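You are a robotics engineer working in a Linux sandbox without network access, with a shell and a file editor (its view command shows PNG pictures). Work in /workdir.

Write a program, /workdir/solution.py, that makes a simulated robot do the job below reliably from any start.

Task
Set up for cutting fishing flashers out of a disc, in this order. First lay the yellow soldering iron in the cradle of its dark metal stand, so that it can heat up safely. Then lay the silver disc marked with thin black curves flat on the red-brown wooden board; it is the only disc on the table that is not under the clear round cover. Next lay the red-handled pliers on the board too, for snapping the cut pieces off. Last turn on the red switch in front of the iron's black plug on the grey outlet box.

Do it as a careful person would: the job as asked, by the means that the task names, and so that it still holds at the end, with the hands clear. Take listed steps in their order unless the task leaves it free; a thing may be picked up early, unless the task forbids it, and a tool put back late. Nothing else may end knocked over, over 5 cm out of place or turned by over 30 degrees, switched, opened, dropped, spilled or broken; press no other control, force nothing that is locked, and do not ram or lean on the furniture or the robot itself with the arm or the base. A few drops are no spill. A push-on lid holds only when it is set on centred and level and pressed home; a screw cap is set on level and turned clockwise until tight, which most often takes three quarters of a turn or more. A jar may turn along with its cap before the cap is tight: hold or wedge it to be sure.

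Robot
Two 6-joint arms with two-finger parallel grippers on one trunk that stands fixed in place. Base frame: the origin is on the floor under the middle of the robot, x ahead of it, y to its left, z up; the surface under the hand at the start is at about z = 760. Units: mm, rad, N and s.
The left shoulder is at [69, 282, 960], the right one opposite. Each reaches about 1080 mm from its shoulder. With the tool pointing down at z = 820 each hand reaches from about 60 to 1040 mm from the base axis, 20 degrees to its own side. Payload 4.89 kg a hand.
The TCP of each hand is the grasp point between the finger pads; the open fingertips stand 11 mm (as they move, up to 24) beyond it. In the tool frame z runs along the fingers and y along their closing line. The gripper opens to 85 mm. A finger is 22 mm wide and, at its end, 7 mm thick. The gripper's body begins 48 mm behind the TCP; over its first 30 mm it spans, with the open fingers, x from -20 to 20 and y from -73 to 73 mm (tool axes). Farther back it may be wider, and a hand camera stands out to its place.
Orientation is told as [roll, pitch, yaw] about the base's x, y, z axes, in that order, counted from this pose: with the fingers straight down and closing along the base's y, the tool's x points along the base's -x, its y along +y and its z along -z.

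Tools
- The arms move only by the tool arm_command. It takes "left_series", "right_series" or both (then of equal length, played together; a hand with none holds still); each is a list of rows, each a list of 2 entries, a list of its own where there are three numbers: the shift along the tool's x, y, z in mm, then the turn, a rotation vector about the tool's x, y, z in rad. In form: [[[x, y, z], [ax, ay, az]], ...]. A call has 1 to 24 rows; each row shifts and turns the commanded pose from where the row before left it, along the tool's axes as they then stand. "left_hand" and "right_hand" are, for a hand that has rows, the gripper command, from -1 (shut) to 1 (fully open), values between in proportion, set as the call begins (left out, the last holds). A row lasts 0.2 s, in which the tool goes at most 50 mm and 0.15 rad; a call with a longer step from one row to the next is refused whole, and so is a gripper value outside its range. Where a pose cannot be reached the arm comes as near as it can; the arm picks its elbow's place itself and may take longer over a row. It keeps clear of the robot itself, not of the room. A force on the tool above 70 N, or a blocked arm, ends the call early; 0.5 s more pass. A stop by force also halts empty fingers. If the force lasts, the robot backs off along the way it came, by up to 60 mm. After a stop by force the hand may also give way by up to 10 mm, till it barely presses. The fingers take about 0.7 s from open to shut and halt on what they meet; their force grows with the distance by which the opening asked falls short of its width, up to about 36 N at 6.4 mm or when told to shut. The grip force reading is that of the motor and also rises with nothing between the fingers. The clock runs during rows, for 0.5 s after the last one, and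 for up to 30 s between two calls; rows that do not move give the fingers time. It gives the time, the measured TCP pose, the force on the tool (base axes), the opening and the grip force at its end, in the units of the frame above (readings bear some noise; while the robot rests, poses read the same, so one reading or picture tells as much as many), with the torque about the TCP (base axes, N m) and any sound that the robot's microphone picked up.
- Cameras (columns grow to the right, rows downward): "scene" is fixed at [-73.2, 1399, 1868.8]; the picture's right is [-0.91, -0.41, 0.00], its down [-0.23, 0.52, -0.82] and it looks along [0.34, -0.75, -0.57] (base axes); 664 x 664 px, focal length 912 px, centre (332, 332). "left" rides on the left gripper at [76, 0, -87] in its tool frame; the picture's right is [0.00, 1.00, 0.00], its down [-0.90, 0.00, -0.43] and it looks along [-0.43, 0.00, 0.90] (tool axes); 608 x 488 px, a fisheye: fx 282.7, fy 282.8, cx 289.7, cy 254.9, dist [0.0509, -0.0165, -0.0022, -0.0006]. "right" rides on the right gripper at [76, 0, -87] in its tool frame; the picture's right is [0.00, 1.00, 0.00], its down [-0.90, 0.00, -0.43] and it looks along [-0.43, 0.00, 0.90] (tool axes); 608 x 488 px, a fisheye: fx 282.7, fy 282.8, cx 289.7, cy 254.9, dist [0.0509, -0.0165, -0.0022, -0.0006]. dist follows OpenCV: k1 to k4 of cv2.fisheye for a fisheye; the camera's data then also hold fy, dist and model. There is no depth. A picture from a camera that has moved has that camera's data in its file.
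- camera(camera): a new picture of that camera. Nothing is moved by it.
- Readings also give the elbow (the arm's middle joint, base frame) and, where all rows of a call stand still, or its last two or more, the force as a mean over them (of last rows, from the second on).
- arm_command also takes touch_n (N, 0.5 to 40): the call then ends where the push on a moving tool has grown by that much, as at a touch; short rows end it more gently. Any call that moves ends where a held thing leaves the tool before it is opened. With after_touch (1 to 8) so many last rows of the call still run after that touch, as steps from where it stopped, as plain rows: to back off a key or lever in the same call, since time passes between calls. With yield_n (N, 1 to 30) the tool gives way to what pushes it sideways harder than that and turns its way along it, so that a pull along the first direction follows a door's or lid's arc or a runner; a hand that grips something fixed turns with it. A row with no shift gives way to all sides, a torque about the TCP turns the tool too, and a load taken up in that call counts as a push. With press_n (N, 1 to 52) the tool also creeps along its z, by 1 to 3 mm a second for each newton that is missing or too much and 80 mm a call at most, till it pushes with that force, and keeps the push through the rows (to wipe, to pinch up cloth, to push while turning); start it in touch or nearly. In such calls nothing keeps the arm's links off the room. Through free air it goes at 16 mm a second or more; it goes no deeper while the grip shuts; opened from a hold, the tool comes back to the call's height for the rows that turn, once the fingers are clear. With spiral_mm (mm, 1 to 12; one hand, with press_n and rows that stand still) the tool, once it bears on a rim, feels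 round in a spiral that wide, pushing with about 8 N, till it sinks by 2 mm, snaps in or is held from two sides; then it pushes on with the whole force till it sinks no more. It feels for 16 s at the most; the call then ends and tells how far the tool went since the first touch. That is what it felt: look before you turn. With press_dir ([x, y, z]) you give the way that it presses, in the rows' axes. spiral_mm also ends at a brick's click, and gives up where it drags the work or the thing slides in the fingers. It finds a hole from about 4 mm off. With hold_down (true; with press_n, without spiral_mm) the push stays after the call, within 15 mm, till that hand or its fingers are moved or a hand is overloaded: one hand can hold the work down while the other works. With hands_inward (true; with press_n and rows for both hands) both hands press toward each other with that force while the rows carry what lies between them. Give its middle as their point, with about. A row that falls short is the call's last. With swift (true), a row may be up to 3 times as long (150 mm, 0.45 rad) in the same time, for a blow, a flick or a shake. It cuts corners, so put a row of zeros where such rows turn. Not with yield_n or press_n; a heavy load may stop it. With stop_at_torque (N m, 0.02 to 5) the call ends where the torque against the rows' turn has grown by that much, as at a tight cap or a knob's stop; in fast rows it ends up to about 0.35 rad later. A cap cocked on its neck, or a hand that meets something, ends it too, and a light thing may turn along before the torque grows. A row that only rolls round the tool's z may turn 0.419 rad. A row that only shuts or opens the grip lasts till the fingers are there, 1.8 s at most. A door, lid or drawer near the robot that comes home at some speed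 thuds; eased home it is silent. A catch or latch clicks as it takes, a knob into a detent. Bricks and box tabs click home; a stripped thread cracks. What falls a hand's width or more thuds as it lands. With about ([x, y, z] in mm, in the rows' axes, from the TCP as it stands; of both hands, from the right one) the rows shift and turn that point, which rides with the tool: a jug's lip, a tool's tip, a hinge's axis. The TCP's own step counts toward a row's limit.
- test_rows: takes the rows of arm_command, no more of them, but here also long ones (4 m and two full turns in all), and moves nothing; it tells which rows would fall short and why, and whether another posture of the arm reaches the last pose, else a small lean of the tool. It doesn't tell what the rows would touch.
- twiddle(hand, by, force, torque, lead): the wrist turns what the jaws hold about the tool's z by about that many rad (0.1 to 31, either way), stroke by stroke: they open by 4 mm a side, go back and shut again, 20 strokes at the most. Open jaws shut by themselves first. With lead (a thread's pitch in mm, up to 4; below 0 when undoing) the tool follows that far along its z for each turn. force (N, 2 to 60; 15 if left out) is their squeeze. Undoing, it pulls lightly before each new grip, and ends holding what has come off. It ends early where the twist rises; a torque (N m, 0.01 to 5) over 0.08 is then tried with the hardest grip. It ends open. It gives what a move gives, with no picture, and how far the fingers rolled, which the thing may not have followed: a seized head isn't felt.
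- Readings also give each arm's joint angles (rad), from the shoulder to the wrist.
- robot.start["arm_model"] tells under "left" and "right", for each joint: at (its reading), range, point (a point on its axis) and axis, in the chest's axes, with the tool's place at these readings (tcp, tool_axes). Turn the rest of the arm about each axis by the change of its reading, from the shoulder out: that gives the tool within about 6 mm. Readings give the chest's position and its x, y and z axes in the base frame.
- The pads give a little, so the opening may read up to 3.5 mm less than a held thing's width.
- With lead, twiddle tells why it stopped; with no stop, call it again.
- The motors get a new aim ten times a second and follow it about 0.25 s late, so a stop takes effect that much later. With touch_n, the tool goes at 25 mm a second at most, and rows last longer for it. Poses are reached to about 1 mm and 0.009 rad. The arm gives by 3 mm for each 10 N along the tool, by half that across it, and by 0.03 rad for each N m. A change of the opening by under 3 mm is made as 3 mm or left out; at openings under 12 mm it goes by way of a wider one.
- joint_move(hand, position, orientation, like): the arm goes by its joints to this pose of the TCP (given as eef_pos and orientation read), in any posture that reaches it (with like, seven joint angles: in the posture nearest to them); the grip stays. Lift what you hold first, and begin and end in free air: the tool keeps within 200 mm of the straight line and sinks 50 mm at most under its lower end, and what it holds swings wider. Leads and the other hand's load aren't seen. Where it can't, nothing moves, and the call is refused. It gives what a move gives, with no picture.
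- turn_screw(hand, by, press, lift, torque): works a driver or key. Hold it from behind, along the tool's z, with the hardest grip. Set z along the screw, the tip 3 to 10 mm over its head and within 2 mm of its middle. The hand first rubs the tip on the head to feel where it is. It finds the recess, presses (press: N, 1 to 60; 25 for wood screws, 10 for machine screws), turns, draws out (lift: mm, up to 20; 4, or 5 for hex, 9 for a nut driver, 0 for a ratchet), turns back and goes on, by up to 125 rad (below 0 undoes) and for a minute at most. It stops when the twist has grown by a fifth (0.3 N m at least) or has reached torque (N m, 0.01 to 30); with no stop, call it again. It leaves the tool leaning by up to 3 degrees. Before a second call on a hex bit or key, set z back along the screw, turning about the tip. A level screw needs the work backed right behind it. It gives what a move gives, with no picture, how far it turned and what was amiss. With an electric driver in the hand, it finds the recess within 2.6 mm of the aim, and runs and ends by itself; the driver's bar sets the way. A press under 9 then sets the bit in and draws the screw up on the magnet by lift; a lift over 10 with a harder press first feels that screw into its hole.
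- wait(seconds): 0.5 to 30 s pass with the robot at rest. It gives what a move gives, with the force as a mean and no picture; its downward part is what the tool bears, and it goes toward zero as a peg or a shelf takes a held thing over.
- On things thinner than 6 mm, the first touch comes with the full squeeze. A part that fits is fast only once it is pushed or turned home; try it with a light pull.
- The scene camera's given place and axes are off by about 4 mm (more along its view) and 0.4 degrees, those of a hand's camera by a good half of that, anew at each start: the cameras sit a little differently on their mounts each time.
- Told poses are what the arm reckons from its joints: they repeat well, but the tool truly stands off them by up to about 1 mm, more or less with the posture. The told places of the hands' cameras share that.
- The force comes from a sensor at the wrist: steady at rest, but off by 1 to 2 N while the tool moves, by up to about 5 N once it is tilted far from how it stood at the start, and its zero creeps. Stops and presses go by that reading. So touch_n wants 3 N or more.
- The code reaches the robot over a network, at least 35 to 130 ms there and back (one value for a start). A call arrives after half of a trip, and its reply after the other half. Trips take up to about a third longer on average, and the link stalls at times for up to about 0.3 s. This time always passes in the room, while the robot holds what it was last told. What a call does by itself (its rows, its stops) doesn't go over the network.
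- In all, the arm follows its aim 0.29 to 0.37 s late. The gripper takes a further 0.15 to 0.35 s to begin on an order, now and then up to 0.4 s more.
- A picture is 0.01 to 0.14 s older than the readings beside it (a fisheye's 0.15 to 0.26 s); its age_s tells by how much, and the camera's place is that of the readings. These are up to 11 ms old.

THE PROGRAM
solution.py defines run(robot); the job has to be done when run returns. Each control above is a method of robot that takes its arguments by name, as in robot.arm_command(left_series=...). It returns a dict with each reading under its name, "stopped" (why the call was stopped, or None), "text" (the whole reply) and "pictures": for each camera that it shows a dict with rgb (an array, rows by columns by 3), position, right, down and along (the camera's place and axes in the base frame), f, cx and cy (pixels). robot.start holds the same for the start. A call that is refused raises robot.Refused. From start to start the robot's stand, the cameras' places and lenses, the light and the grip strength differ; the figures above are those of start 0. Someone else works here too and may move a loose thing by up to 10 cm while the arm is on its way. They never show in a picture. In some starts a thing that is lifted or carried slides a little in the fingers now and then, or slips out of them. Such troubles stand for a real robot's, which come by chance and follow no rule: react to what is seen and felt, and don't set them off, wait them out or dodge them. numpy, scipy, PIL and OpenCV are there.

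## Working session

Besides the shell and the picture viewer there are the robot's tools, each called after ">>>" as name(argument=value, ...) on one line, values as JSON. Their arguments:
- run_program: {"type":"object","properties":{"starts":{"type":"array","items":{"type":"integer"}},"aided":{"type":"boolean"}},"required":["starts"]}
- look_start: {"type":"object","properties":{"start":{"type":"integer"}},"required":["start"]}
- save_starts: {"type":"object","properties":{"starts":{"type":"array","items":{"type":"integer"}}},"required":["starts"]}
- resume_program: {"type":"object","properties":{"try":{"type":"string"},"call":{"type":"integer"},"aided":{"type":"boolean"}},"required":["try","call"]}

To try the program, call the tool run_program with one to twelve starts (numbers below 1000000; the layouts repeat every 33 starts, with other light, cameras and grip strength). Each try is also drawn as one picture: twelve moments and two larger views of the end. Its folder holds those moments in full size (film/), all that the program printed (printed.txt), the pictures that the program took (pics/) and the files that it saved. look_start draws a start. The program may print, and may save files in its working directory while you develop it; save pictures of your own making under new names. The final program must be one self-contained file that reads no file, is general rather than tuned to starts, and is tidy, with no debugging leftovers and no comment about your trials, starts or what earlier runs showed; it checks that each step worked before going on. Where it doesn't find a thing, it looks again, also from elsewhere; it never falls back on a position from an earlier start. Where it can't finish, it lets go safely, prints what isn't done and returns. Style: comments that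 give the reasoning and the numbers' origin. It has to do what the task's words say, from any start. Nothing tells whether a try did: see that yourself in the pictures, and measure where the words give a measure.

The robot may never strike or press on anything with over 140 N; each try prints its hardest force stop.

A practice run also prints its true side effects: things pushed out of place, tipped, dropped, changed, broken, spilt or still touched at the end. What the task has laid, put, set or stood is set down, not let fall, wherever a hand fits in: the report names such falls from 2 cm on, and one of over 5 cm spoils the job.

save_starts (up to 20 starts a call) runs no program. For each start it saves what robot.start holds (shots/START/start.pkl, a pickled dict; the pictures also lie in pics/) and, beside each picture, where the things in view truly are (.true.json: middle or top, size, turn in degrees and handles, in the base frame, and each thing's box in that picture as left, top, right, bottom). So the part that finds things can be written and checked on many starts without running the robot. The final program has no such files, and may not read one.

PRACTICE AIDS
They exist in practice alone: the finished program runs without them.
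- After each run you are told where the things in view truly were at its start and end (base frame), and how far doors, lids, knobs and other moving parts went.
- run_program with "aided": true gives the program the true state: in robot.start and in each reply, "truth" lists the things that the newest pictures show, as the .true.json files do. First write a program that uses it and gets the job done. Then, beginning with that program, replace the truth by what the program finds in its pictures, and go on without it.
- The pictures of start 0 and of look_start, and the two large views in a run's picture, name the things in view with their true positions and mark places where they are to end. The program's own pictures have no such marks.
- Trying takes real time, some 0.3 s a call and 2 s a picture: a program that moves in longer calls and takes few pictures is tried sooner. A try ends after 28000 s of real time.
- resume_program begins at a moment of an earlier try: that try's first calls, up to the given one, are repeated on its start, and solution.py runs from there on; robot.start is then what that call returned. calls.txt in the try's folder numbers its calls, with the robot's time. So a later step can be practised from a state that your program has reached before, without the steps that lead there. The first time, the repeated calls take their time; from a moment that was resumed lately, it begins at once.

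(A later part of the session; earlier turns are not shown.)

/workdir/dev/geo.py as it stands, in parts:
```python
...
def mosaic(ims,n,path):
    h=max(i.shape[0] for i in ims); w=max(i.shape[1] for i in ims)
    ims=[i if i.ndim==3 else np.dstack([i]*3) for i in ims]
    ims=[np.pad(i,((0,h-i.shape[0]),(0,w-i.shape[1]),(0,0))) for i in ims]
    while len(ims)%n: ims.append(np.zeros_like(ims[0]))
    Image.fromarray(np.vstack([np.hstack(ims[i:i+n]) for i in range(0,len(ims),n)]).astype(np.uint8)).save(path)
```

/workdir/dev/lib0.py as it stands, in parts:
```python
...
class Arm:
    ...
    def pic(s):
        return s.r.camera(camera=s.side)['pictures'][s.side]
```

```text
truly, at the start (base frame, mm): soldering iron middle [762.0, 103.0, 782.0], turned -90.0 degrees; iron stand cradle top [550.0, -10.0, 784.0], turned -90.0 degrees; marked disc middle [460.0, 270.0, 847.0], turned -90.0 degrees; teak board middle [750.0, 335.0, 766.0], turned -90.0 degrees; pliers middle [673.0, -393.0, 768.0], turned -72.0 degrees; first outlet switch middle [801.0, -247.0, 802.0], turned to -14.0 degrees (shut -14.0, open 14.0); bead jar lid middle [460.0, 270.0, 839.0], turned -90.0 degrees; brass wool middle [655.0, -215.0, 785.0], turned -70.0 degrees; dusty carbon filter middle [969.0, 310.0, 854.0], turned -90.0 degrees; bead jar middle [460.0, 270.0, 801.0], turned -90.0 degrees; fume fan switch middle [1010.0, 270.0, 916.0], turned to -14.0 degrees (shut -14.0, open 14.0); tip cleaner pot middle [655.0, -215.0, 779.0], turned -70.0 degrees; fume fan middle [998.0, 310.0, 835.0], turned -90.0 degrees; iron stand middle [550.0, 0.0, 787.0], turned -90.0 degrees; second outlet switch middle [801.0, -350.0, 802.0], turned to -14.0 degrees (shut -14.0, open 14.0); spindle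 cover middle [815.0, 635.0, 788.0], turned -90.0 degrees
truly, at the end (base frame, mm): soldering iron middle [550.0, -12.0, 801.0], turned -90.0 degrees; iron stand cradle top [550.0, -10.0, 784.0], turned -90.0 degrees; marked disc middle [708.0, 399.0, 773.0], turned -90.0 degrees; teak board middle [750.0, 335.0, 766.0], turned -90.0 degrees; pliers middle [648.0, -401.0, 768.0], turned -54.0 degrees; first outlet switch middle [801.0, -247.0, 802.0], turned to -14.0 degrees (shut -14.0, open 14.0); soldering iron plug middle [875.0, -247.0, 827.0], turned -90.0 degrees; fume fan plug middle [875.0, -350.0, 827.0], turned -90.0 degrees; soldering iron cord middle [832.0, -161.0, 793.0]; second outlet switch middle [801.0, -350.0, 802.0], turned to -14.0 degrees (shut -14.0, open 14.0); brass wool middle [656.0, -215.0, 785.0], turned -71.0 degrees; third outlet switch middle [801.0, -453.0, 802.0], turned to -14.0 degrees (shut -14.0, open 14.0); tip cleaner pot middle [655.0, -215.0, 779.0], turned -70.0 degrees; fume fan cord middle [1045.0, -153.0, 789.0]; bead jar lid middle [457.0, 269.0, 839.0], turned -87.0 degrees; bead jar middle [457.0, 269.0, 801.0], turned -87.0 degrees
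truly, parts that move: first outlet switch turns from -14 (shut) to 14 (open) degrees: -14 at the start, -14 to -14 on the way, -14 at the end; fume fan switch turns from -14 (shut) to 14 (open) degrees: -14 at the start, -14 to -14 on the way, -14 at the end; second outlet switch turns from -14 (shut) to 14 (open) degrees: -14 at the start, -14 to -14 on the way, -14 at the end; third outlet switch turns from -14 (shut) to 14 (open) degrees: -14 at the start, -14 to -14 on the way, -14 at the end
  svL 1.4 [700. 335. 766.] -90.0 0 inhand [-137.   75.  313.] 85.0
  svR 3.1 [ 623. -393.  768.] -72.0 1 inhand [ -23. -112.  335.] 85.0
  stand 5.5 [500.   0. 787.] -90.0 0 inhand [  7.   0. 135.] 85.0
  iron0 7.3 [712. 103. 782.] -90.0 7 inhand [ -6.   0. 137.] 85.0
  iron0b 10.4 [712. 103. 782.] -90.0 7 inhand [ 8.  0. 76.] 55.3
  iron2 16.1 [713. 103. 841.] -90.0 7 inhand [8. 1. 7.] 26.2
  iron3 18.9 [500. -13. 846.] -90.0 7 inhand [8. 1. 6.] 26.2
  iron5 25.4 [500. -12. 801.] -90.0 4 inhand [  9.   0. 141.] 50.8
  disc0 28.6 [410. 270. 847.] -90.0 0 inhand [ 12.   0. 124.] 85.0
  disc1 34.8 [410. 270. 847.] -90.0 0 inhand [  1.  31. 121.] 34.3
  disc4 40.4 [411. 270. 868.] -90.0 0 inhand [ 1.  1. 62.] 1.0
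  disc5 44.0 [655. 395. 833.] -84.0 36 inhand [ 1.  1. 62.] 1.0
  disc6 45.3 [655. 395. 810.] -84.0 36 inhand [ 1.  1. 62.] 1.0
  disc11 56.1 [658. 399. 773.] -90.0 0 inhand [-57.  18. 217.] 85.0
  pl0 59.9 [ 623. -393.  768.] -72.0 1 inhand [  1.   1. 154.] 85.0
  pl1 63.5 [ 623. -393.  768.] -72.0 1 inhand [11.  8. 84.] 77.3
  pl2 67.7 [ 598. -401.  768.] -54.0 1 inhand [11. 32. 30.] 0.0
69.0 None right go [ 676.4 -379.5  871. ] -> [ 676.1 -379.8  840.6] ang 0.002 F [ 0.   0.  -0.5] w 0.0 q [-0.2, 0.5, 0.0, 1.8, 2.3, 1.6, -2.0] stopped in row 4 (right hand): the held thing left the tool; the commanded pose is now the measured one
LOST pliers
  pl5 70.5 [ 598. -401.  768.] -54.0 1 inhand [ 12.  33. 213.] 85.0

start 10: the program ran to its end; ended at 83 s after 65 calls; force stops 0; side effects: none; picture: runs/008_start10/film.png
truly, at the start (base frame, mm): soldering iron middle [712.0, 103.0, 782.0], turned -90.0 degrees; iron stand cradle top [500.0, -10.0, 784.0], turned -90.0 degrees; marked disc middle [410.0, 270.0, 847.0], turned -90.0 degrees; teak board middle [700.0, 335.0, 766.0], turned -90.0 degrees; pliers middle [623.0, -393.0, 768.0], turned -72.0 degrees; first outlet switch middle [751.0, -247.0, 802.0], turned to -14.0 degrees (shut -14.0, open 14.0); brass wool middle [605.0, -215.0, 785.0], turned -70.0 degrees; dusty carbon filter middle [919.0, 310.0, 854.0], turned -90.0 degrees; fume fan switch middle [960.0, 270.0, 916.0], turned to -14.0 degrees (shut -14.0, open 14.0); tip cleaner pot middle [605.0, -215.0, 779.0], turned -70.0 degrees; fume fan middle [948.0, 310.0, 835.0], turned -90.0 degrees; soldering iron plug middle [825.0, -247.0, 827.0], turned -90.0 degrees; spindle cover middle [765.0, 635.0, 788.0], turned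 -90.0 degrees; second outlet switch middle [751.0, -350.0, 802.0], turned to -14.0 degrees (shut -14.0, open 14.0); bead jar lid middle [410.0, 270.0, 839.0], turned -90.0 degrees; spare disc middle [765.0, 635.0, 771.0], turned -16.0 degrees
truly, at the end (base frame, mm): soldering iron middle [500.0, -12.0, 801.0], turned -90.0 degrees; iron stand cradle top [500.0, -10.0, 784.0], turned -90.0 degrees; marked disc middle [658.0, 399.0, 773.0], turned -90.0 degrees; teak board middle [700.0, 335.0, 766.0], turned -90.0 degrees; pliers middle [645.0, 221.0, 780.0], turned -72.0 degrees; first outlet switch middle [751.0, -247.0, 802.0], turned to -14.0 degrees (shut -14.0, open 14.0); soldering iron plug middle [825.0, -247.0, 827.0], turned -90.0 degrees; fume fan plug middle [825.0, -350.0, 827.0], turned -90.0 degrees; soldering iron cord middle [782.0, -161.0, 793.0]; second outlet switch middle [751.0, -350.0, 802.0], turned to -14.0 degrees (shut -14.0, open 14.0); brass wool middle [605.0, -215.0, 785.0], turned -70.0 degrees; third outlet switch middle [751.0, -453.0, 802.0], turned to -14.0 degrees (shut -14.0, open 14.0); tip cleaner pot middle [605.0, -215.0, 779.0], turned -70.0 degrees; fume fan cord middle [995.0, -153.0, 789.0]; bead jar lid middle [410.0, 270.0, 839.0], turned -90.0 degrees; bead jar middle [410.0, 270.0, 801.0], turned -90.0 degrees
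truly, parts that move: first outlet switch turns from -14 (shut) to 14 (open) degrees: -14 at the start, -14 to -14 on the way, -14 at the end; fume fan switch turns from -14 (shut) to 14 (open) degrees: -14 at the start, -14 to -14 on the way, -14 at the end; second outlet switch turns from -14 (shut) to 14 (open) degrees: -14 at the start, -14 to -14 on the way, -14 at the end; third outlet switch turns from -14 (shut) to 14 (open) degrees: -14 at the start, -14 to -14 on the way, -14 at the end
  svL 1.5 [700. 335. 766.] -90.0 0 inhand [-88.  73. 323.] 85.0
  svR 3.1 [ 623. -393.  768.] -72.0 1 inhand [  25. -114.  344.] 85.0
  stand 5.5 [500.   0. 787.] -90.0 0 inhand [  7.   0. 135.] 85.0
  iron0 7.2 [712. 103. 782.] -90.0 7 inhand [ -6.  -1. 136.] 85.0
  iron0b 10.4 [712. 103. 782.] -90.0 7 inhand [ 8.  1. 76.] 55.4
  iron2 15.4 [711. 103. 841.] -90.0 7 inhand [ 7. -1.  7.] 26.5
  iron3 18.2 [499. -13. 845.] -90.0 7 inhand [ 8. -0.  7.] 26.5
  iron5 24.6 [500. -12. 801.] -90.0 4 inhand [  9.   0. 141.] 51.1
  disc0 27.7 [410. 270. 847.] -90.0 0 inhand [ 11.  -1. 123.] 85.0
  disc1 33.9 [410. 270. 847.] -90.0 0 inhand [ -0.  31. 121.] 33.5
  disc4 39.3 [411. 271. 869.] -90.0 0 inhand [ 0. -1. 63.] 1.2
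  disc5 42.8 [655. 394. 834.] -84.0 36 inhand [-0. -0. 63.] 1.2
  disc6 44.1 [655. 394. 811.] -84.0 36 inhand [-0.  0. 63.] 1.2
  disc11 54.7 [658. 399. 773.] -90.0 0 inhand [-57.  18. 219.] 85.0
  pl0 58.4 [ 623. -393.  768.] -72.0 1 inhand [  0.   0. 154.] 85.0
  pl1 61.9 [ 623. -393.  768.] -72.0 1 inhand [12.  6. 83.] 77.2
  pl2 66.5 [ 623. -393.  768.] -72.0 1 inhand [12.  6. 13.] 52.6
  pl3 68.2 [ 623. -393.  858.] -72.0 1 inhand [13.  7. 13.] 52.6
  pl4 73.2 [645. 221. 857.] -72.0 1 inhand [12.  7. 13.] 52.6
  pl5 79.7 [645. 221. 780.] -72.0 1 inhand [ 12.   5. 153.] 85.0

start 11: the program ran to its end; ended at 80 s after 59 calls; force stops 0; side effects: none; picture: runs/008_start11/film.png
truly, at the start (base frame, mm): soldering iron middle [662.0, 103.0, 782.0], turned -90.0 degrees; iron stand cradle top [450.0, -10.0, 784.0], turned -90.0 degrees; marked disc middle [360.0, 270.0, 847.0], turned -90.0 degrees; teak board middle [650.0, 335.0, 766.0], turned -90.0 degrees; pliers middle [573.0, -393.0, 768.0], turned -72.0 degrees; first outlet switch middle [701.0, -247.0, 802.0], turned to -14.0 degrees (shut -14.0, open 14.0); brass wool middle [555.0, -215.0, 785.0], turned -70.0 degrees; tip cleaner pot middle [555.0, -215.0, 779.0], turned -70.0 degrees; second outlet switch middle [701.0, -350.0, 802.0], turned to -14.0 degrees (shut -14.0, open 14.0); soldering iron plug middle [775.0, -247.0, 827.0], turned -90.0 degrees; fume fan plug middle [775.0, -350.0, 827.0], turned -90.0 degrees; third outlet switch middle [701.0, -453.0, 802.0], turned to -14.0 degrees (shut -14.0, open 14.0); bead jar lid middle [360.0, 270.0, 839.0], turned -90.0 degrees; bead jar middle [360.0, 270.0, 801.0], turned -90.0 degrees; iron stand middle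 [450.0, 0.0, 787.0], turned -90.0 degrees; soldering iron cord middle [843.0, -112.0, 784.0]
truly, at the end (base frame, mm): soldering iron middle [450.0, -12.0, 801.0], turned -90.0 degrees; iron stand cradle top [450.0, -10.0, 784.0], turned -90.0 degrees; marked disc middle [608.0, 399.0, 773.0], turned -90.0 degrees; teak board middle [650.0, 335.0, 766.0], turned -90.0 degrees; pliers middle [573.0, -388.0, 768.0], turned -72.0 degrees; first outlet switch middle [701.0, -247.0, 802.0], turned to -14.0 degrees (shut -14.0, open 14.0); soldering iron plug middle [775.0, -247.0, 827.0], turned -90.0 degrees; fume fan plug middle [775.0, -350.0, 827.0], turned -90.0 degrees; soldering iron cord middle [732.0, -160.0, 793.0]; second outlet switch middle [701.0, -350.0, 802.0], turned to -14.0 degrees (shut -14.0, open 14.0); brass wool middle [556.0, -216.0, 785.0], turned -71.0 degrees; third outlet switch middle [701.0, -453.0, 802.0], turned to -14.0 degrees (shut -14.0, open 14.0); tip cleaner pot middle [555.0, -215.0, 779.0], turned -70.0 degrees; fume fan cord middle [945.0, -153.0, 789.0]; bead jar lid middle [360.0, 270.0, 839.0], turned -90.0 degrees; bead jar middle [360.0, 270.0, 801.0], turned -90.0 degrees
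truly, parts that move: first outlet switch turns from -14 (shut) to 14 (open) degrees: -14 at the start, -14 to -14 on the way, -14 at the end; second outlet switch turns from -14 (shut) to 14 (open) degrees: -14 at the start, -14 to -14 on the way, -14 at the end; third outlet switch turns from -14 (shut) to 14 (open) degrees: -14 at the start, -14 to -14 on the way, -14 at the end; fume fan switch turns from -14 (shut) to 14 (open) degrees: -14 at the start, -14 to -14 on the way, -14 at the end
  svL 1.6 [700. 335. 766.] -90.0 0 inhand [-40.  74. 332.] 85.1
  svR 3.6 [ 623. -393.  768.] -72.0 1 inhand [  77. -114.  353.] 85.1
  stand 6.3 [500.   0. 787.] -90.0 0 inhand [  7.  -1. 135.] 85.1
  iron0 8.2 [712. 103. 782.] -90.0 7 inhand [ -6.  -1. 137.] 85.1
  iron0b 11.5 [712. 103. 782.] -90.0 7 inhand [ 8.  1. 76.] 55.2
  iron2 17.2 [712. 103. 842.] -90.0 7 inhand [8. 0. 6.] 26.3
  iron3 20.2 [500. -12. 845.] -90.0 9 inhand [8. 0. 7.] 26.3
  iron5 27.0 [500. -12. 801.] -90.0 3 inhand [  9.   1. 141.] 51.2
  disc0 30.3 [410. 270. 847.] -90.0 0 inhand [ 11.   0. 124.] 85.1
  disc1 37.0 [410. 270. 847.] -90.0 0 inhand [  1.  31. 120.] 34.4
  disc4 43.1 [411. 270. 870.] -90.0 0 inhand [ 1. -0. 62.] 1.1
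  disc5 46.8 [655. 395. 834.] -85.0 36 inhand [ 1.  0. 62.] 1.1
  disc6 48.3 [655. 395. 811.] -84.0 36 inhand [ 1.  0. 62.] 1.1
  disc11 59.7 [658. 399. 773.] -90.0 0 inhand [-57.  19. 218.] 85.1
  pl0 63.8 [ 623. -393.  768.] -72.0 1 inhand [  3.  -1. 153.] 85.1
  pl1 67.5 [ 623. -393.  768.] -72.0 1 inhand [13.  9. 82.] 77.3
  pl2 72.2 [ 625. -393.  768.] -72.0 1 inhand [13.  7. 13.] 52.9
74.0 None right go [ 576.4 -379.5  871. ] -> [ 577.6 -378.6  861.5] ang 0.008 F [-0.1  0.4 -0.3] w 0.0 q [-0.2, 0.3, 0.0, 2.1, 2.3, 1.6, -2.0] stopped in row 5 (right hand): the held thing left the tool; the commanded pose is now the measured one
LOST pliers
  pl5 75.6 [ 623. -388.  768.] -72.0 1 inhand [  9.   8. 234.] 85.1
```

```bash
cd /workdir
python3 - <<'E'
import pickle,numpy as np
for n in (4,5,9):
    P=pickle.load(open(f'runs/008_start{n}/P.pkl','rb'))
    print(n,[(k,[t['centre'][:2]+[t['yaw']] for t in p['truth'] if t['name'].startswith('bead jar')][:1]) for k,p in P.items() if any(t['name'].startswith('bead') for t in p['truth'])])
import sys; sys.path.insert(0,'dev')
from geo import *
ims=[]
for n in (2,3,4,5,6,7,8,9):
    P=pickle.load(open(f'runs/008_start{n}/P.pkl','rb'))
    ims.append(cv2.resize(P['svL' if n%2 else 'svR']['rgb'],None,fx=.7,fy=.7,interpolation=cv2.INTER_AREA))
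mosaic(ims,4,'out/a.png')
E
```

```text
4 [('svL', [[460.0, 220.0, -90.0]]), ('svR', [[460.0, 220.0, -90.0]]), ('stand', [[460.0, 220.0, -90.0]]), ('iron3', [[460.0, 220.0, -90.0]]), ('iron5', [[460.0, 220.0, -90.0]]), ('disc0', [[460.0, 220.0, -90.0]]), ('disc1', [[460.0, 220.0, -90.0]]), ('disc4', [[460.0, 220.0, -90.0]]), ('disc11', [[456.0, 219.0, -84.0]]), ('pl0', [[456.0, 219.0, -84.0]]), ('pl1', [[456.0, 219.0, -84.0]]), ('pl2', [[456.0, 219.0, -84.0]]), ('pl3', [[456.0, 219.0, -84.0]]), ('pl4', [[456.0, 219.0, -84.0]]), ('pl5', [[456.0, 219.0, -84.0]]), ('sw0', [[456.0, 219.0, -84.0]])]
5 [('svR', [[410.0, 370.0, -90.0]]), ('stand', [[410.0, 370.0, -90.0]]), ('iron3', [[410.0, 370.0, -90.0]]), ('iron5', [[410.0, 370.0, -90.0]]), ('disc0', [[410.0, 370.0, -90.0]]), ('disc1', [[410.0, 370.0, -90.0]]), ('disc4', [[410.0, 370.0, -90.0]]), ('disc11', [[407.0, 369.0, -88.0]]), ('pl0', [[407.0, 369.0, -88.0]]), ('pl1', [[407.0, 369.0, -88.0]]), ('pl2', [[407.0, 369.0, -88.0]]), ('pl3', [[407.0, 369.0, -88.0]]), ('pl4', [[407.0, 369.0, -88.0]]), ('pl5', [[407.0, 369.0, -88.0]]), ('sw0', [[407.0, 369.0, -88.0]])]
9 [('svL', [[460.0, 270.0, -90.0]]), ('svR', [[460.0, 270.0, -90.0]]), ('stand', [[460.0, 270.0, -90.0]]), ('iron3', [[460.0, 270.0, -90.0]]), ('iron5', [[460.0, 270.0, -90.0]]), ('disc0', [[460.0, 270.0, -90.0]]), ('disc1', [[460.0, 270.0, -90.0]]), ('disc4', [[460.0, 270.0, -90.0]]), ('disc11', [[457.0, 269.0, -87.0]]), ('pl0', [[457.0, 269.0, -87.0]]), ('pl1', [[457.0, 269.0, -87.0]]), ('pl2', [[457.0, 269.0, -87.0]]), ('pl5', [[457.0, 269.0, -87.0]]), ('sw0', [[457.0, 269.0, -87.0]])]
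```

View /workdir/out/a.png

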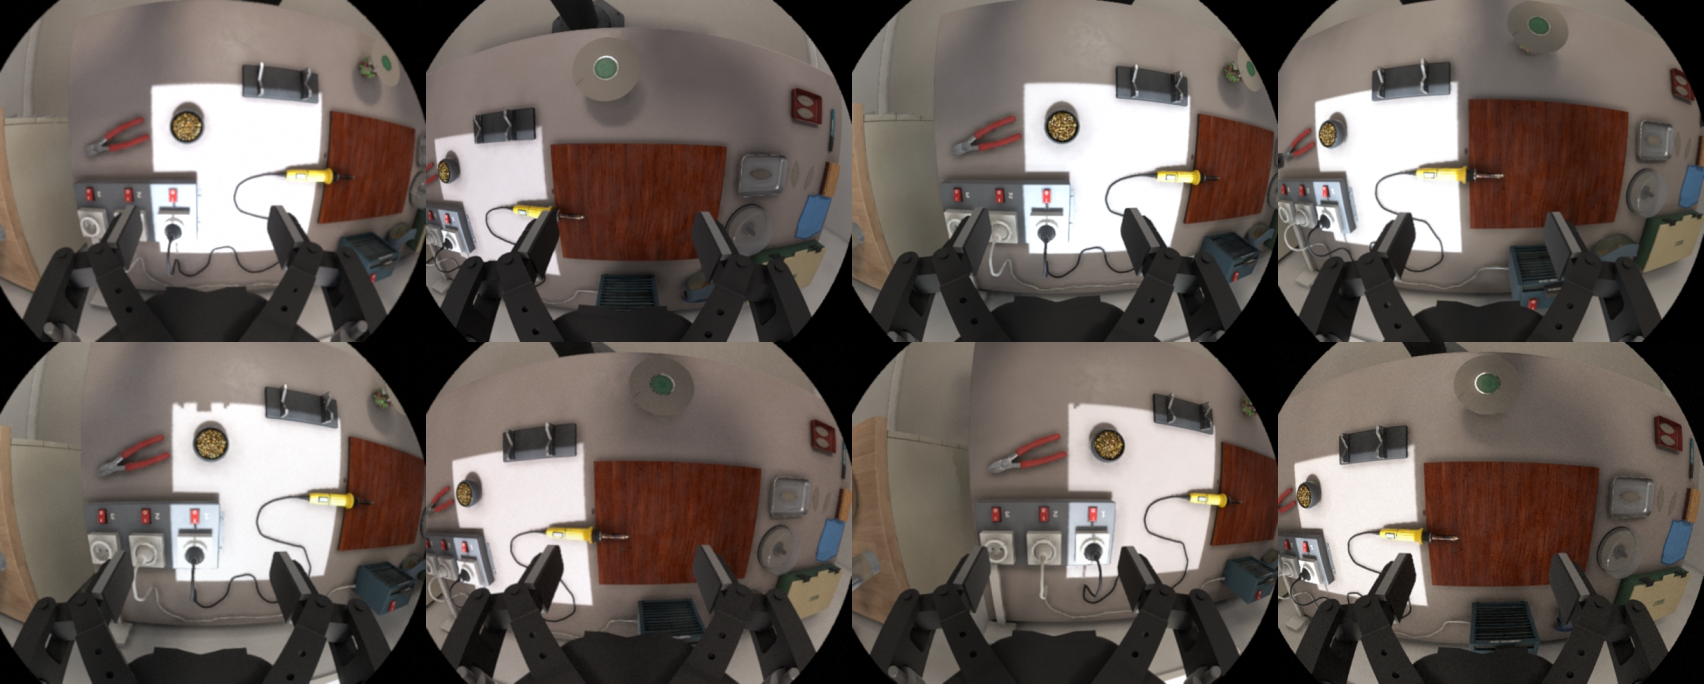

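```bash
cd /workdir && ls && cat dev/geo.py dev/truth.py dev/lib0.py
```

```text
dev
out
pics
runs
shots
solution.py
start0
import numpy as np, cv2
from PIL import Image
def project(pic,P):
    d=np.asarray(P,float)-pic['position']
    x,y,z=d@pic['right'],d@pic['down'],d@pic['along']
    if pic.get('model')=='fisheye':
        r=np.hypot(x,y)+1e-9; t=np.arctan2(r,z); k=pic['dist']; t2=t*t
        s=t*(1+t2*(k[0]+t2*(k[1]+t2*(k[2]+t2*k[3]))))/r
        return np.stack([pic['cx']+pic['f']*x*s,pic['cy']+pic['fy']*y*s],-1)
    z=np.maximum(z,1)
    return np.stack([pic['cx']+pic['f']*x/z,pic['cy']+pic['f']*y/z],-1)
def ray(pic,uv):
    uv=np.asarray(uv,float)
    a=(uv[...,0]-pic['cx'])/pic['f']; b=(uv[...,1]-pic['cy'])/pic.get('fy',pic['f'])
    if pic.get('model')=='fisheye':
        rd=np.hypot(a,b)+1e-9; t=rd.copy(); k=pic['dist']
        for _ in range(8):
            t2=t*t; t=rd/(1+t2*(k[0]+t2*(k[1]+t2*(k[2]+t2*k[3]))))
        a,b,c=a/rd*np.sin(t),b/rd*np.sin(t),np.cos(t)
    else: c=np.ones_like(a)
    d=a[...,None]*pic['right']+b[...,None]*pic['down']+c[...,None]*pic['along']
    return d/np.linalg.norm(d,axis=-1,keepdims=True)
def plane(pic,o,u,v,ur,vr,res):
    a=np.arange(ur[0],ur[1],res); b=np.arange(vr[0],vr[1],res)
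    P=np.array(o,float)+a[None,:,None]*np.array(u,float)+b[:,None,None]*np.array(v,float)
    uv=project(pic,P).astype(np.float32)
    return cv2.remap(pic['rgb'],uv[...,0],uv[...,1],cv2.INTER_CUBIC)
def grid(im,ur,vr,res,step=10):
    im=im.copy()
    for t in range(int(np.ceil(ur[0]/step))*step,ur[1],step):
        x=int((t-ur[0])/res); cv2.line(im,(x,0),(x,8),(0,255,255)); 
        if t%20==0: cv2.putText(im,str(t),(x-8,20),0,.35,(0,255,255))
        for s in range(int(np.ceil(vr[0]/step))*step,vr[1],step):
            y=int((s-vr[0])/res); im[y:y+2,x:x+2]=(0,255,255)
    for t in range(int(np.ceil(vr[0]/step))*step,vr[1],step):
        y=int((t-vr[0])/res); cv2.putText(im,str(t),(0,y+4),0,.35,(0,255,255))
    return im
def mosaic(ims,n,path):
    h=max(i.shape[0] for i in ims); w=max(i.shape[1] for i in ims)
    ims=[i if i.ndim==3 else np.dstack([i]*3) for i in ims]
    ims=[np.pad(i,((0,h-i.shape[0]),(0,w-i.shape[1]),(0,0))) for i in ims]
    while len(ims)%n: ims.append(np.zeros_like(ims[0]))
    Image.fromarray(np.vstack([np.hstack(ims[i:i+n]) for i in range(0,len(ims),n)]).astype(np.uint8)).save(path)
import json,pickle,sys
def truth(n):
    T={}
    for c in ('scene','left','right'):
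        for t in json.load(open(f'/workdir/shots/{n}/pics/000_{c}.true.json'))['things']:
            T.setdefault(t['name'],t)
    return T
def start(n): return pickle.load(open(f'/workdir/shots/{n}/start.pkl','rb'))
if __name__=='__main__':
    names=set()
    for n in range(40): names|=set(truth(n))
    print(names)
    for nm in ['soldering iron','iron stand','iron stand cradle','marked disc','teak board','pliers','first outlet switch','second outlet switch','soldering iron plug','tip cleaner pot','bead jar lid']:
        print(nm)
        for n in range(40):
            t=truth(n).get(nm)
            if t: print(' ',n,{k:v for k,v in t.items() if k not in('name','box','moves','shut_open')})
            else: print(' ',n,None)
import numpy as np, cv2, json, pickle
np.set_printoptions(suppress=True)
from scipy.spatial.transform import Rotation as Rot
DOWN=np.diag([-1.,1.,-1.])
def rpy2R(o): return Rot.from_euler('xyz',o).as_matrix()@DOWN
def R2rpy(R): return Rot.from_matrix(R@DOWN).as_euler('xyz')
def frame(z,y):
    z=np.array(z,float); z/=np.linalg.norm(z); y=np.array(y,float); y-=z*(y@z); y/=np.linalg.norm(y)
    return np.column_stack([np.cross(y,z),y,z])
class Arm:
    def __init__(s,robot,side): s.r=robot; s.side=side; s.read(robot.start); s.ap=s.p.copy(); s.aR=s.R.copy()
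    def read(s,rep):
        s.rep=rep; s.p=np.array(rep[s.side+'_eef_pos'],float); s.R=rpy2R(rep[s.side+'_orientation'])
        s.F=np.array(rep[s.side+'_contact_force']); s.w=rep[s.side+'_grip_width']; s.q=rep[s.side+'_joint angles']
        return rep
    def rows(s,p,R,step=45,astep=0.14):
        p=np.array(p,float); rv=Rot.from_matrix(s.aR.T@R).as_rotvec()
        n=max(1,int(np.ceil(max(np.linalg.norm(p-s.ap)/step,np.linalg.norm(rv)/astep))))
        out=[]; Rc=s.aR
        for i in range(n):
            out.append([(Rc.T@(p-s.ap)/n).tolist(),(rv/n).tolist()]); Rc=Rc@Rot.from_rotvec(rv/n).as_matrix()
        return out
    def go(s,p,R=None,grip=None,step=45,astep=0.14,**kw):
        R=s.aR if R is None else R
        rows=s.rows(p,R,step,astep)
        for i in range(0,len(rows),24):
            a={s.side+'_series':rows[i:i+24]}
            if grip is not None: a[s.side+'_hand']=grip
            rep=s.read(s.r.arm_command(**a,**kw))
            if rep['stopped']: break
        s.ap,s.aR=(s.p.copy(),s.R.copy()) if rep['stopped'] else (np.array(p,float),R)
        if rep['stopped'] and 'changed' not in rep['stopped'] or rep.get('heard') or np.linalg.norm(s.p-s.ap)>4: print(rep['clock'],rep.get('heard'),s.side,'go',np.round(p,1),'->',s.p,'ang',round(Rot.from_matrix(s.R.T@R).magnitude(),3),'F',s.F,'w',s.w,'q',np.round(s.q,1).tolist(),rep['stopped'])
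        return rep
    def grip(s,g):
        rep=s.read(s.r.arm_command(**{s.side+'_series':[[[0,0,0],[0,0,0]]],s.side+'_hand':g}))
        return rep
    def pic(s):
        return s.r.camera(camera=s.side)['pictures'][s.side]
```

```bash
cd /workdir && cat dev/aided1.py && ls runs runs/008_start2
```

```text
import numpy as np, cv2, json, pickle
np.set_printoptions(suppress=True)
from scipy.spatial.transform import Rotation as Rot
DOWN=np.diag([-1.,1.,-1.])
def rpy2R(o): return Rot.from_euler('xyz',o).as_matrix()@DOWN
def R2rpy(R): return Rot.from_matrix(R@DOWN).as_euler('xyz')
def frame(z,y):
    z=np.array(z,float); z/=np.linalg.norm(z); y=np.array(y,float); y-=z*(y@z); y/=np.linalg.norm(y)
    return np.column_stack([np.cross(y,z),y,z])
class Arm:
    def __init__(s,robot,side): s.r=robot; s.side=side; s.read(robot.start); s.ap=s.p.copy(); s.aR=s.R.copy()
    def read(s,rep):
        s.rep=rep; s.p=np.array(rep[s.side+'_eef_pos'],float); s.R=rpy2R(rep[s.side+'_orientation'])
        s.F=np.array(rep[s.side+'_contact_force']); s.w=rep[s.side+'_grip_width']; s.q=rep[s.side+'_joint angles']
        return rep
    def rows(s,p,R,step=45,astep=0.14):
        p=np.array(p,float); rv=Rot.from_matrix(s.aR.T@R).as_rotvec()
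        n=max(1,int(np.ceil(max(np.linalg.norm(p-s.ap)/step,np.linalg.norm(rv)/astep))))
        out=[]; Rc=s.aR
        for i in range(n):
            out.append([(Rc.T@(p-s.ap)/n).tolist(),(rv/n).tolist()]); Rc=Rc@Rot.from_rotvec(rv/n).as_matrix()
        return out
    def go(s,p,R=None,grip=None,step=45,astep=0.14,**kw):
        R=s.aR if R is None else R
        rows=s.rows(p,R,step,astep)
        for i in range(0,len(rows),24):
            a={s.side+'_series':rows[i:i+24]}
            if grip is not None: a[s.side+'_hand']=grip
            rep=s.read(s.r.arm_command(**a,**kw))
            if rep['stopped']: break
        s.ap,s.aR=(s.p.copy(),s.R.copy()) if rep['stopped'] else (np.array(p,float),R)
        if rep['stopped'] and 'changed' not in rep['stopped'] or rep.get('heard') or np.linalg.norm(s.p-s.ap)>4: print(rep['clock'],rep.get('heard'),s.side,'go',np.round(p,1),'->',s.p,'ang',round(Rot.from_matrix(s.R.T@R).magnitude(),3),'F',s.F,'w',s.w,'q',np.round(s.q,1).tolist(),rep['stopped'])
        return rep
    def grip(s,g):
        rep=s.read(s.r.arm_command(**{s.side+'_series':[[[0,0,0],[0,0,0]]],s.side+'_hand':g}))
        return rep
    def pic(s):
        return s.r.camera(camera=s.side)['pictures'][s.side]
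def T(rep,name):
    for t in rep['truth'] if isinstance(rep['truth'],list) else rep['truth']['things']:
        if t['name']==name: return t
Z=np.array([0,0,1.])
class Lost(Exception): pass
def run(robot):
    L=Arm(robot,'left'); Rr=Arm(robot,'right')
    P={}
    st=robot.start
    off=np.array(T(st,'teak board')['centre'])-[700,335,766]
    def tr(A,name,key):
        rep=robot.camera(camera=A.side); pic=rep['pictures'][A.side]; pic['truth']=rep['truth']; pic['tcp']=(A.p,A.R,A.w); P[key]=pic; t=T(rep,name)
        if t and 'yaw' in t: print(' ',key,A.rep['clock'],np.array(t['centre'])-off,t['yaw'],t['tilt'],'inhand',np.round(A.R.T@(t['centre']-A.p)),A.w)
        return t
    def carry(A,*a,**k):
        rep=A.go(*a,**k)
        if rep['stopped'] and 'left the tool' in rep['stopped']: raise Lost
    def view(A,pt,h,yaw=0,pitch=0.3):
        R=rpy2R([0,pitch,yaw]); A.go(np.array(pt)+Z*h-R@np.array([76,0,-87]),R,grip=1)
    view(L,[620,260,760],440,0,0.2); tr(L,'teak board','svL')
    view(Rr,[660,-280,760],440,0,0.2); tr(Rr,'pliers','svR')
    try:
        view(L,np.array([500,0,760])+off,260); t=tr(L,'iron stand','stand')
        view(L,np.array([700,103,760])+off,260)
        t=tr(L,'soldering iron','iron0'); c=np.array(t['centre']); yw=np.radians(t['yaw']); e=-np.array([np.cos(yw),np.sin(yw),0])
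        Rg=frame(-Z,np.cross(-Z,e))
        g=c-e*8+Z*6
        L.go(g+Z*70,Rg,grip=0.3); t=tr(L,'soldering iron','iron0b'); c=np.array(t['centre']); g=c-e*8+Z*6
        L.go(g+Z*40); L.go(g,step=15); L.grip(-1)
        carry(L,g+Z*60,step=20); t=tr(L,'soldering iron','iron2')
        s=np.array([500,-13-8,801+6])+off
        carry(L,s+Z*45,step=25); tr(L,'soldering iron','iron3'); t=T({'truth':P['iron3']['truth']},'iron stand')
        if t: s=np.array(t['centre'])+[0,-21,20]
        carry(L,s+Z*45,step=25);carry(L,s+Z*8,step=15)
        carry(L,s-Z*8,step=2,touch_n=4)
        L.grip(0.2)
    except Lost: print('LOST iron')
    L.go(L.p+Z*130); tr(L,'soldering iron','iron5')
    try:
        view(L,np.array([410,270,847])+off,220)
        t=tr(L,'marked disc','disc0'); c=np.array(t['centre'])
        az=np.radians(-120); d=np.array([np.cos(az),np.sin(az),0])
        def tool(th):
            a=d*np.cos(th)-Z*np.sin(th); u=d*np.sin(th)+Z*np.cos(th); return a,u,frame(a,-u)
        L.go(c-d*120+Z*150,tool(np.pi/2)[2],grip=-0.2)
        L.go(c-d*120+Z*100,tool(0)[2])
        L.go(c-d*120+Z*30,tool(0)[2],step=25); t=tr(L,'marked disc','disc1'); c=np.array(t['centre'])
        L.go(c-d*120)
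        L.go(c-d*(60-22+24),tool(0)[2],step=12)
        L.grip(-1)
        carry(L,L.p+Z*20,step=10); tr(L,'marked disc','disc4')
        goal=np.array([660,405,772])+off
        th=np.radians(36); a,u,R=tool(th)
        far=goal+d*60
        carry(L,far+Z*25-a*122,R,step=20,astep=0.1); tr(L,'marked disc','disc5')
        carry(L,far+Z*2-a*122,R,step=10); tr(L,'marked disc','disc6')
        L.grip(-0.4)
        tip=goal-d*42+Z*3   # outer corner of lower fingertip
        L.go(tip-a*23+u*(12.7+8),R,step=6)
        th=np.radians(50); a,u,R=tool(th)
        L.go(tip-d*10-a*23+u*(12.7+8),R,step=6,astep=0.05)
        L.go(L.p-d*30,step=6)
    except Lost: print('LOST disc')
    L.go(L.p+Z*120,tool(np.pi/2)[2]); view(L,np.array([620,380,772])+off,330); tr(L,'marked disc','disc11')
    L.go([450,480,1050],DOWN)
    try:
        view(Rr,np.array([623,-393,760])+off,260)
        t=tr(Rr,'pliers','pl0'); c=np.array(t['centre']); yw=np.radians(t['yaw']-2); e=np.array([np.cos(yw),np.sin(yw),0])
        Rg=frame(-Z,np.cross(-Z,e))
        g=c-e*12+np.cross(Z,e)*7; g[2]=760+21
        Rr.go(g+Z*70,Rg,grip=0.8); t=tr(Rr,'pliers','pl1'); g[:2]+=(np.array(t['centre'])-c)[:2]; Rr.go(g+Z*60); Rr.go(g,Rg,step=15); Rr.grip(-1); tr(Rr,'pliers','pl2')
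        carry(Rr,g+Z*90,step=20); tr(Rr,'pliers','pl3')
        goal=np.array([650,235,772+21])+off
        carry(Rr,goal+Z*78,step=30); tr(Rr,'pliers','pl4')
        carry(Rr,goal+Z*10,step=20); carry(Rr,goal-Z*5,step=2,touch_n=5); Rr.grip(0.7)
    except Lost: print('LOST pliers')
    Rr.go(Rr.p+Z*140,grip=1); tr(Rr,'pliers','pl5')
    view(Rr,np.array([751,-247,800])+off,230); tr(Rr,'first outlet switch','sw0')
    pickle.dump(P,open('P.pkl','wb'))
runs:
003_start0
004_start0
005_start0
007_start1
008_start10
008_start11
008_start2
008_start3
008_start4
008_start5
008_start6
008_start7
008_start8
008_start9

runs/008_start2:
P.pkl
calls.txt
film
film.png
pics
printed.txt
solution.py
```

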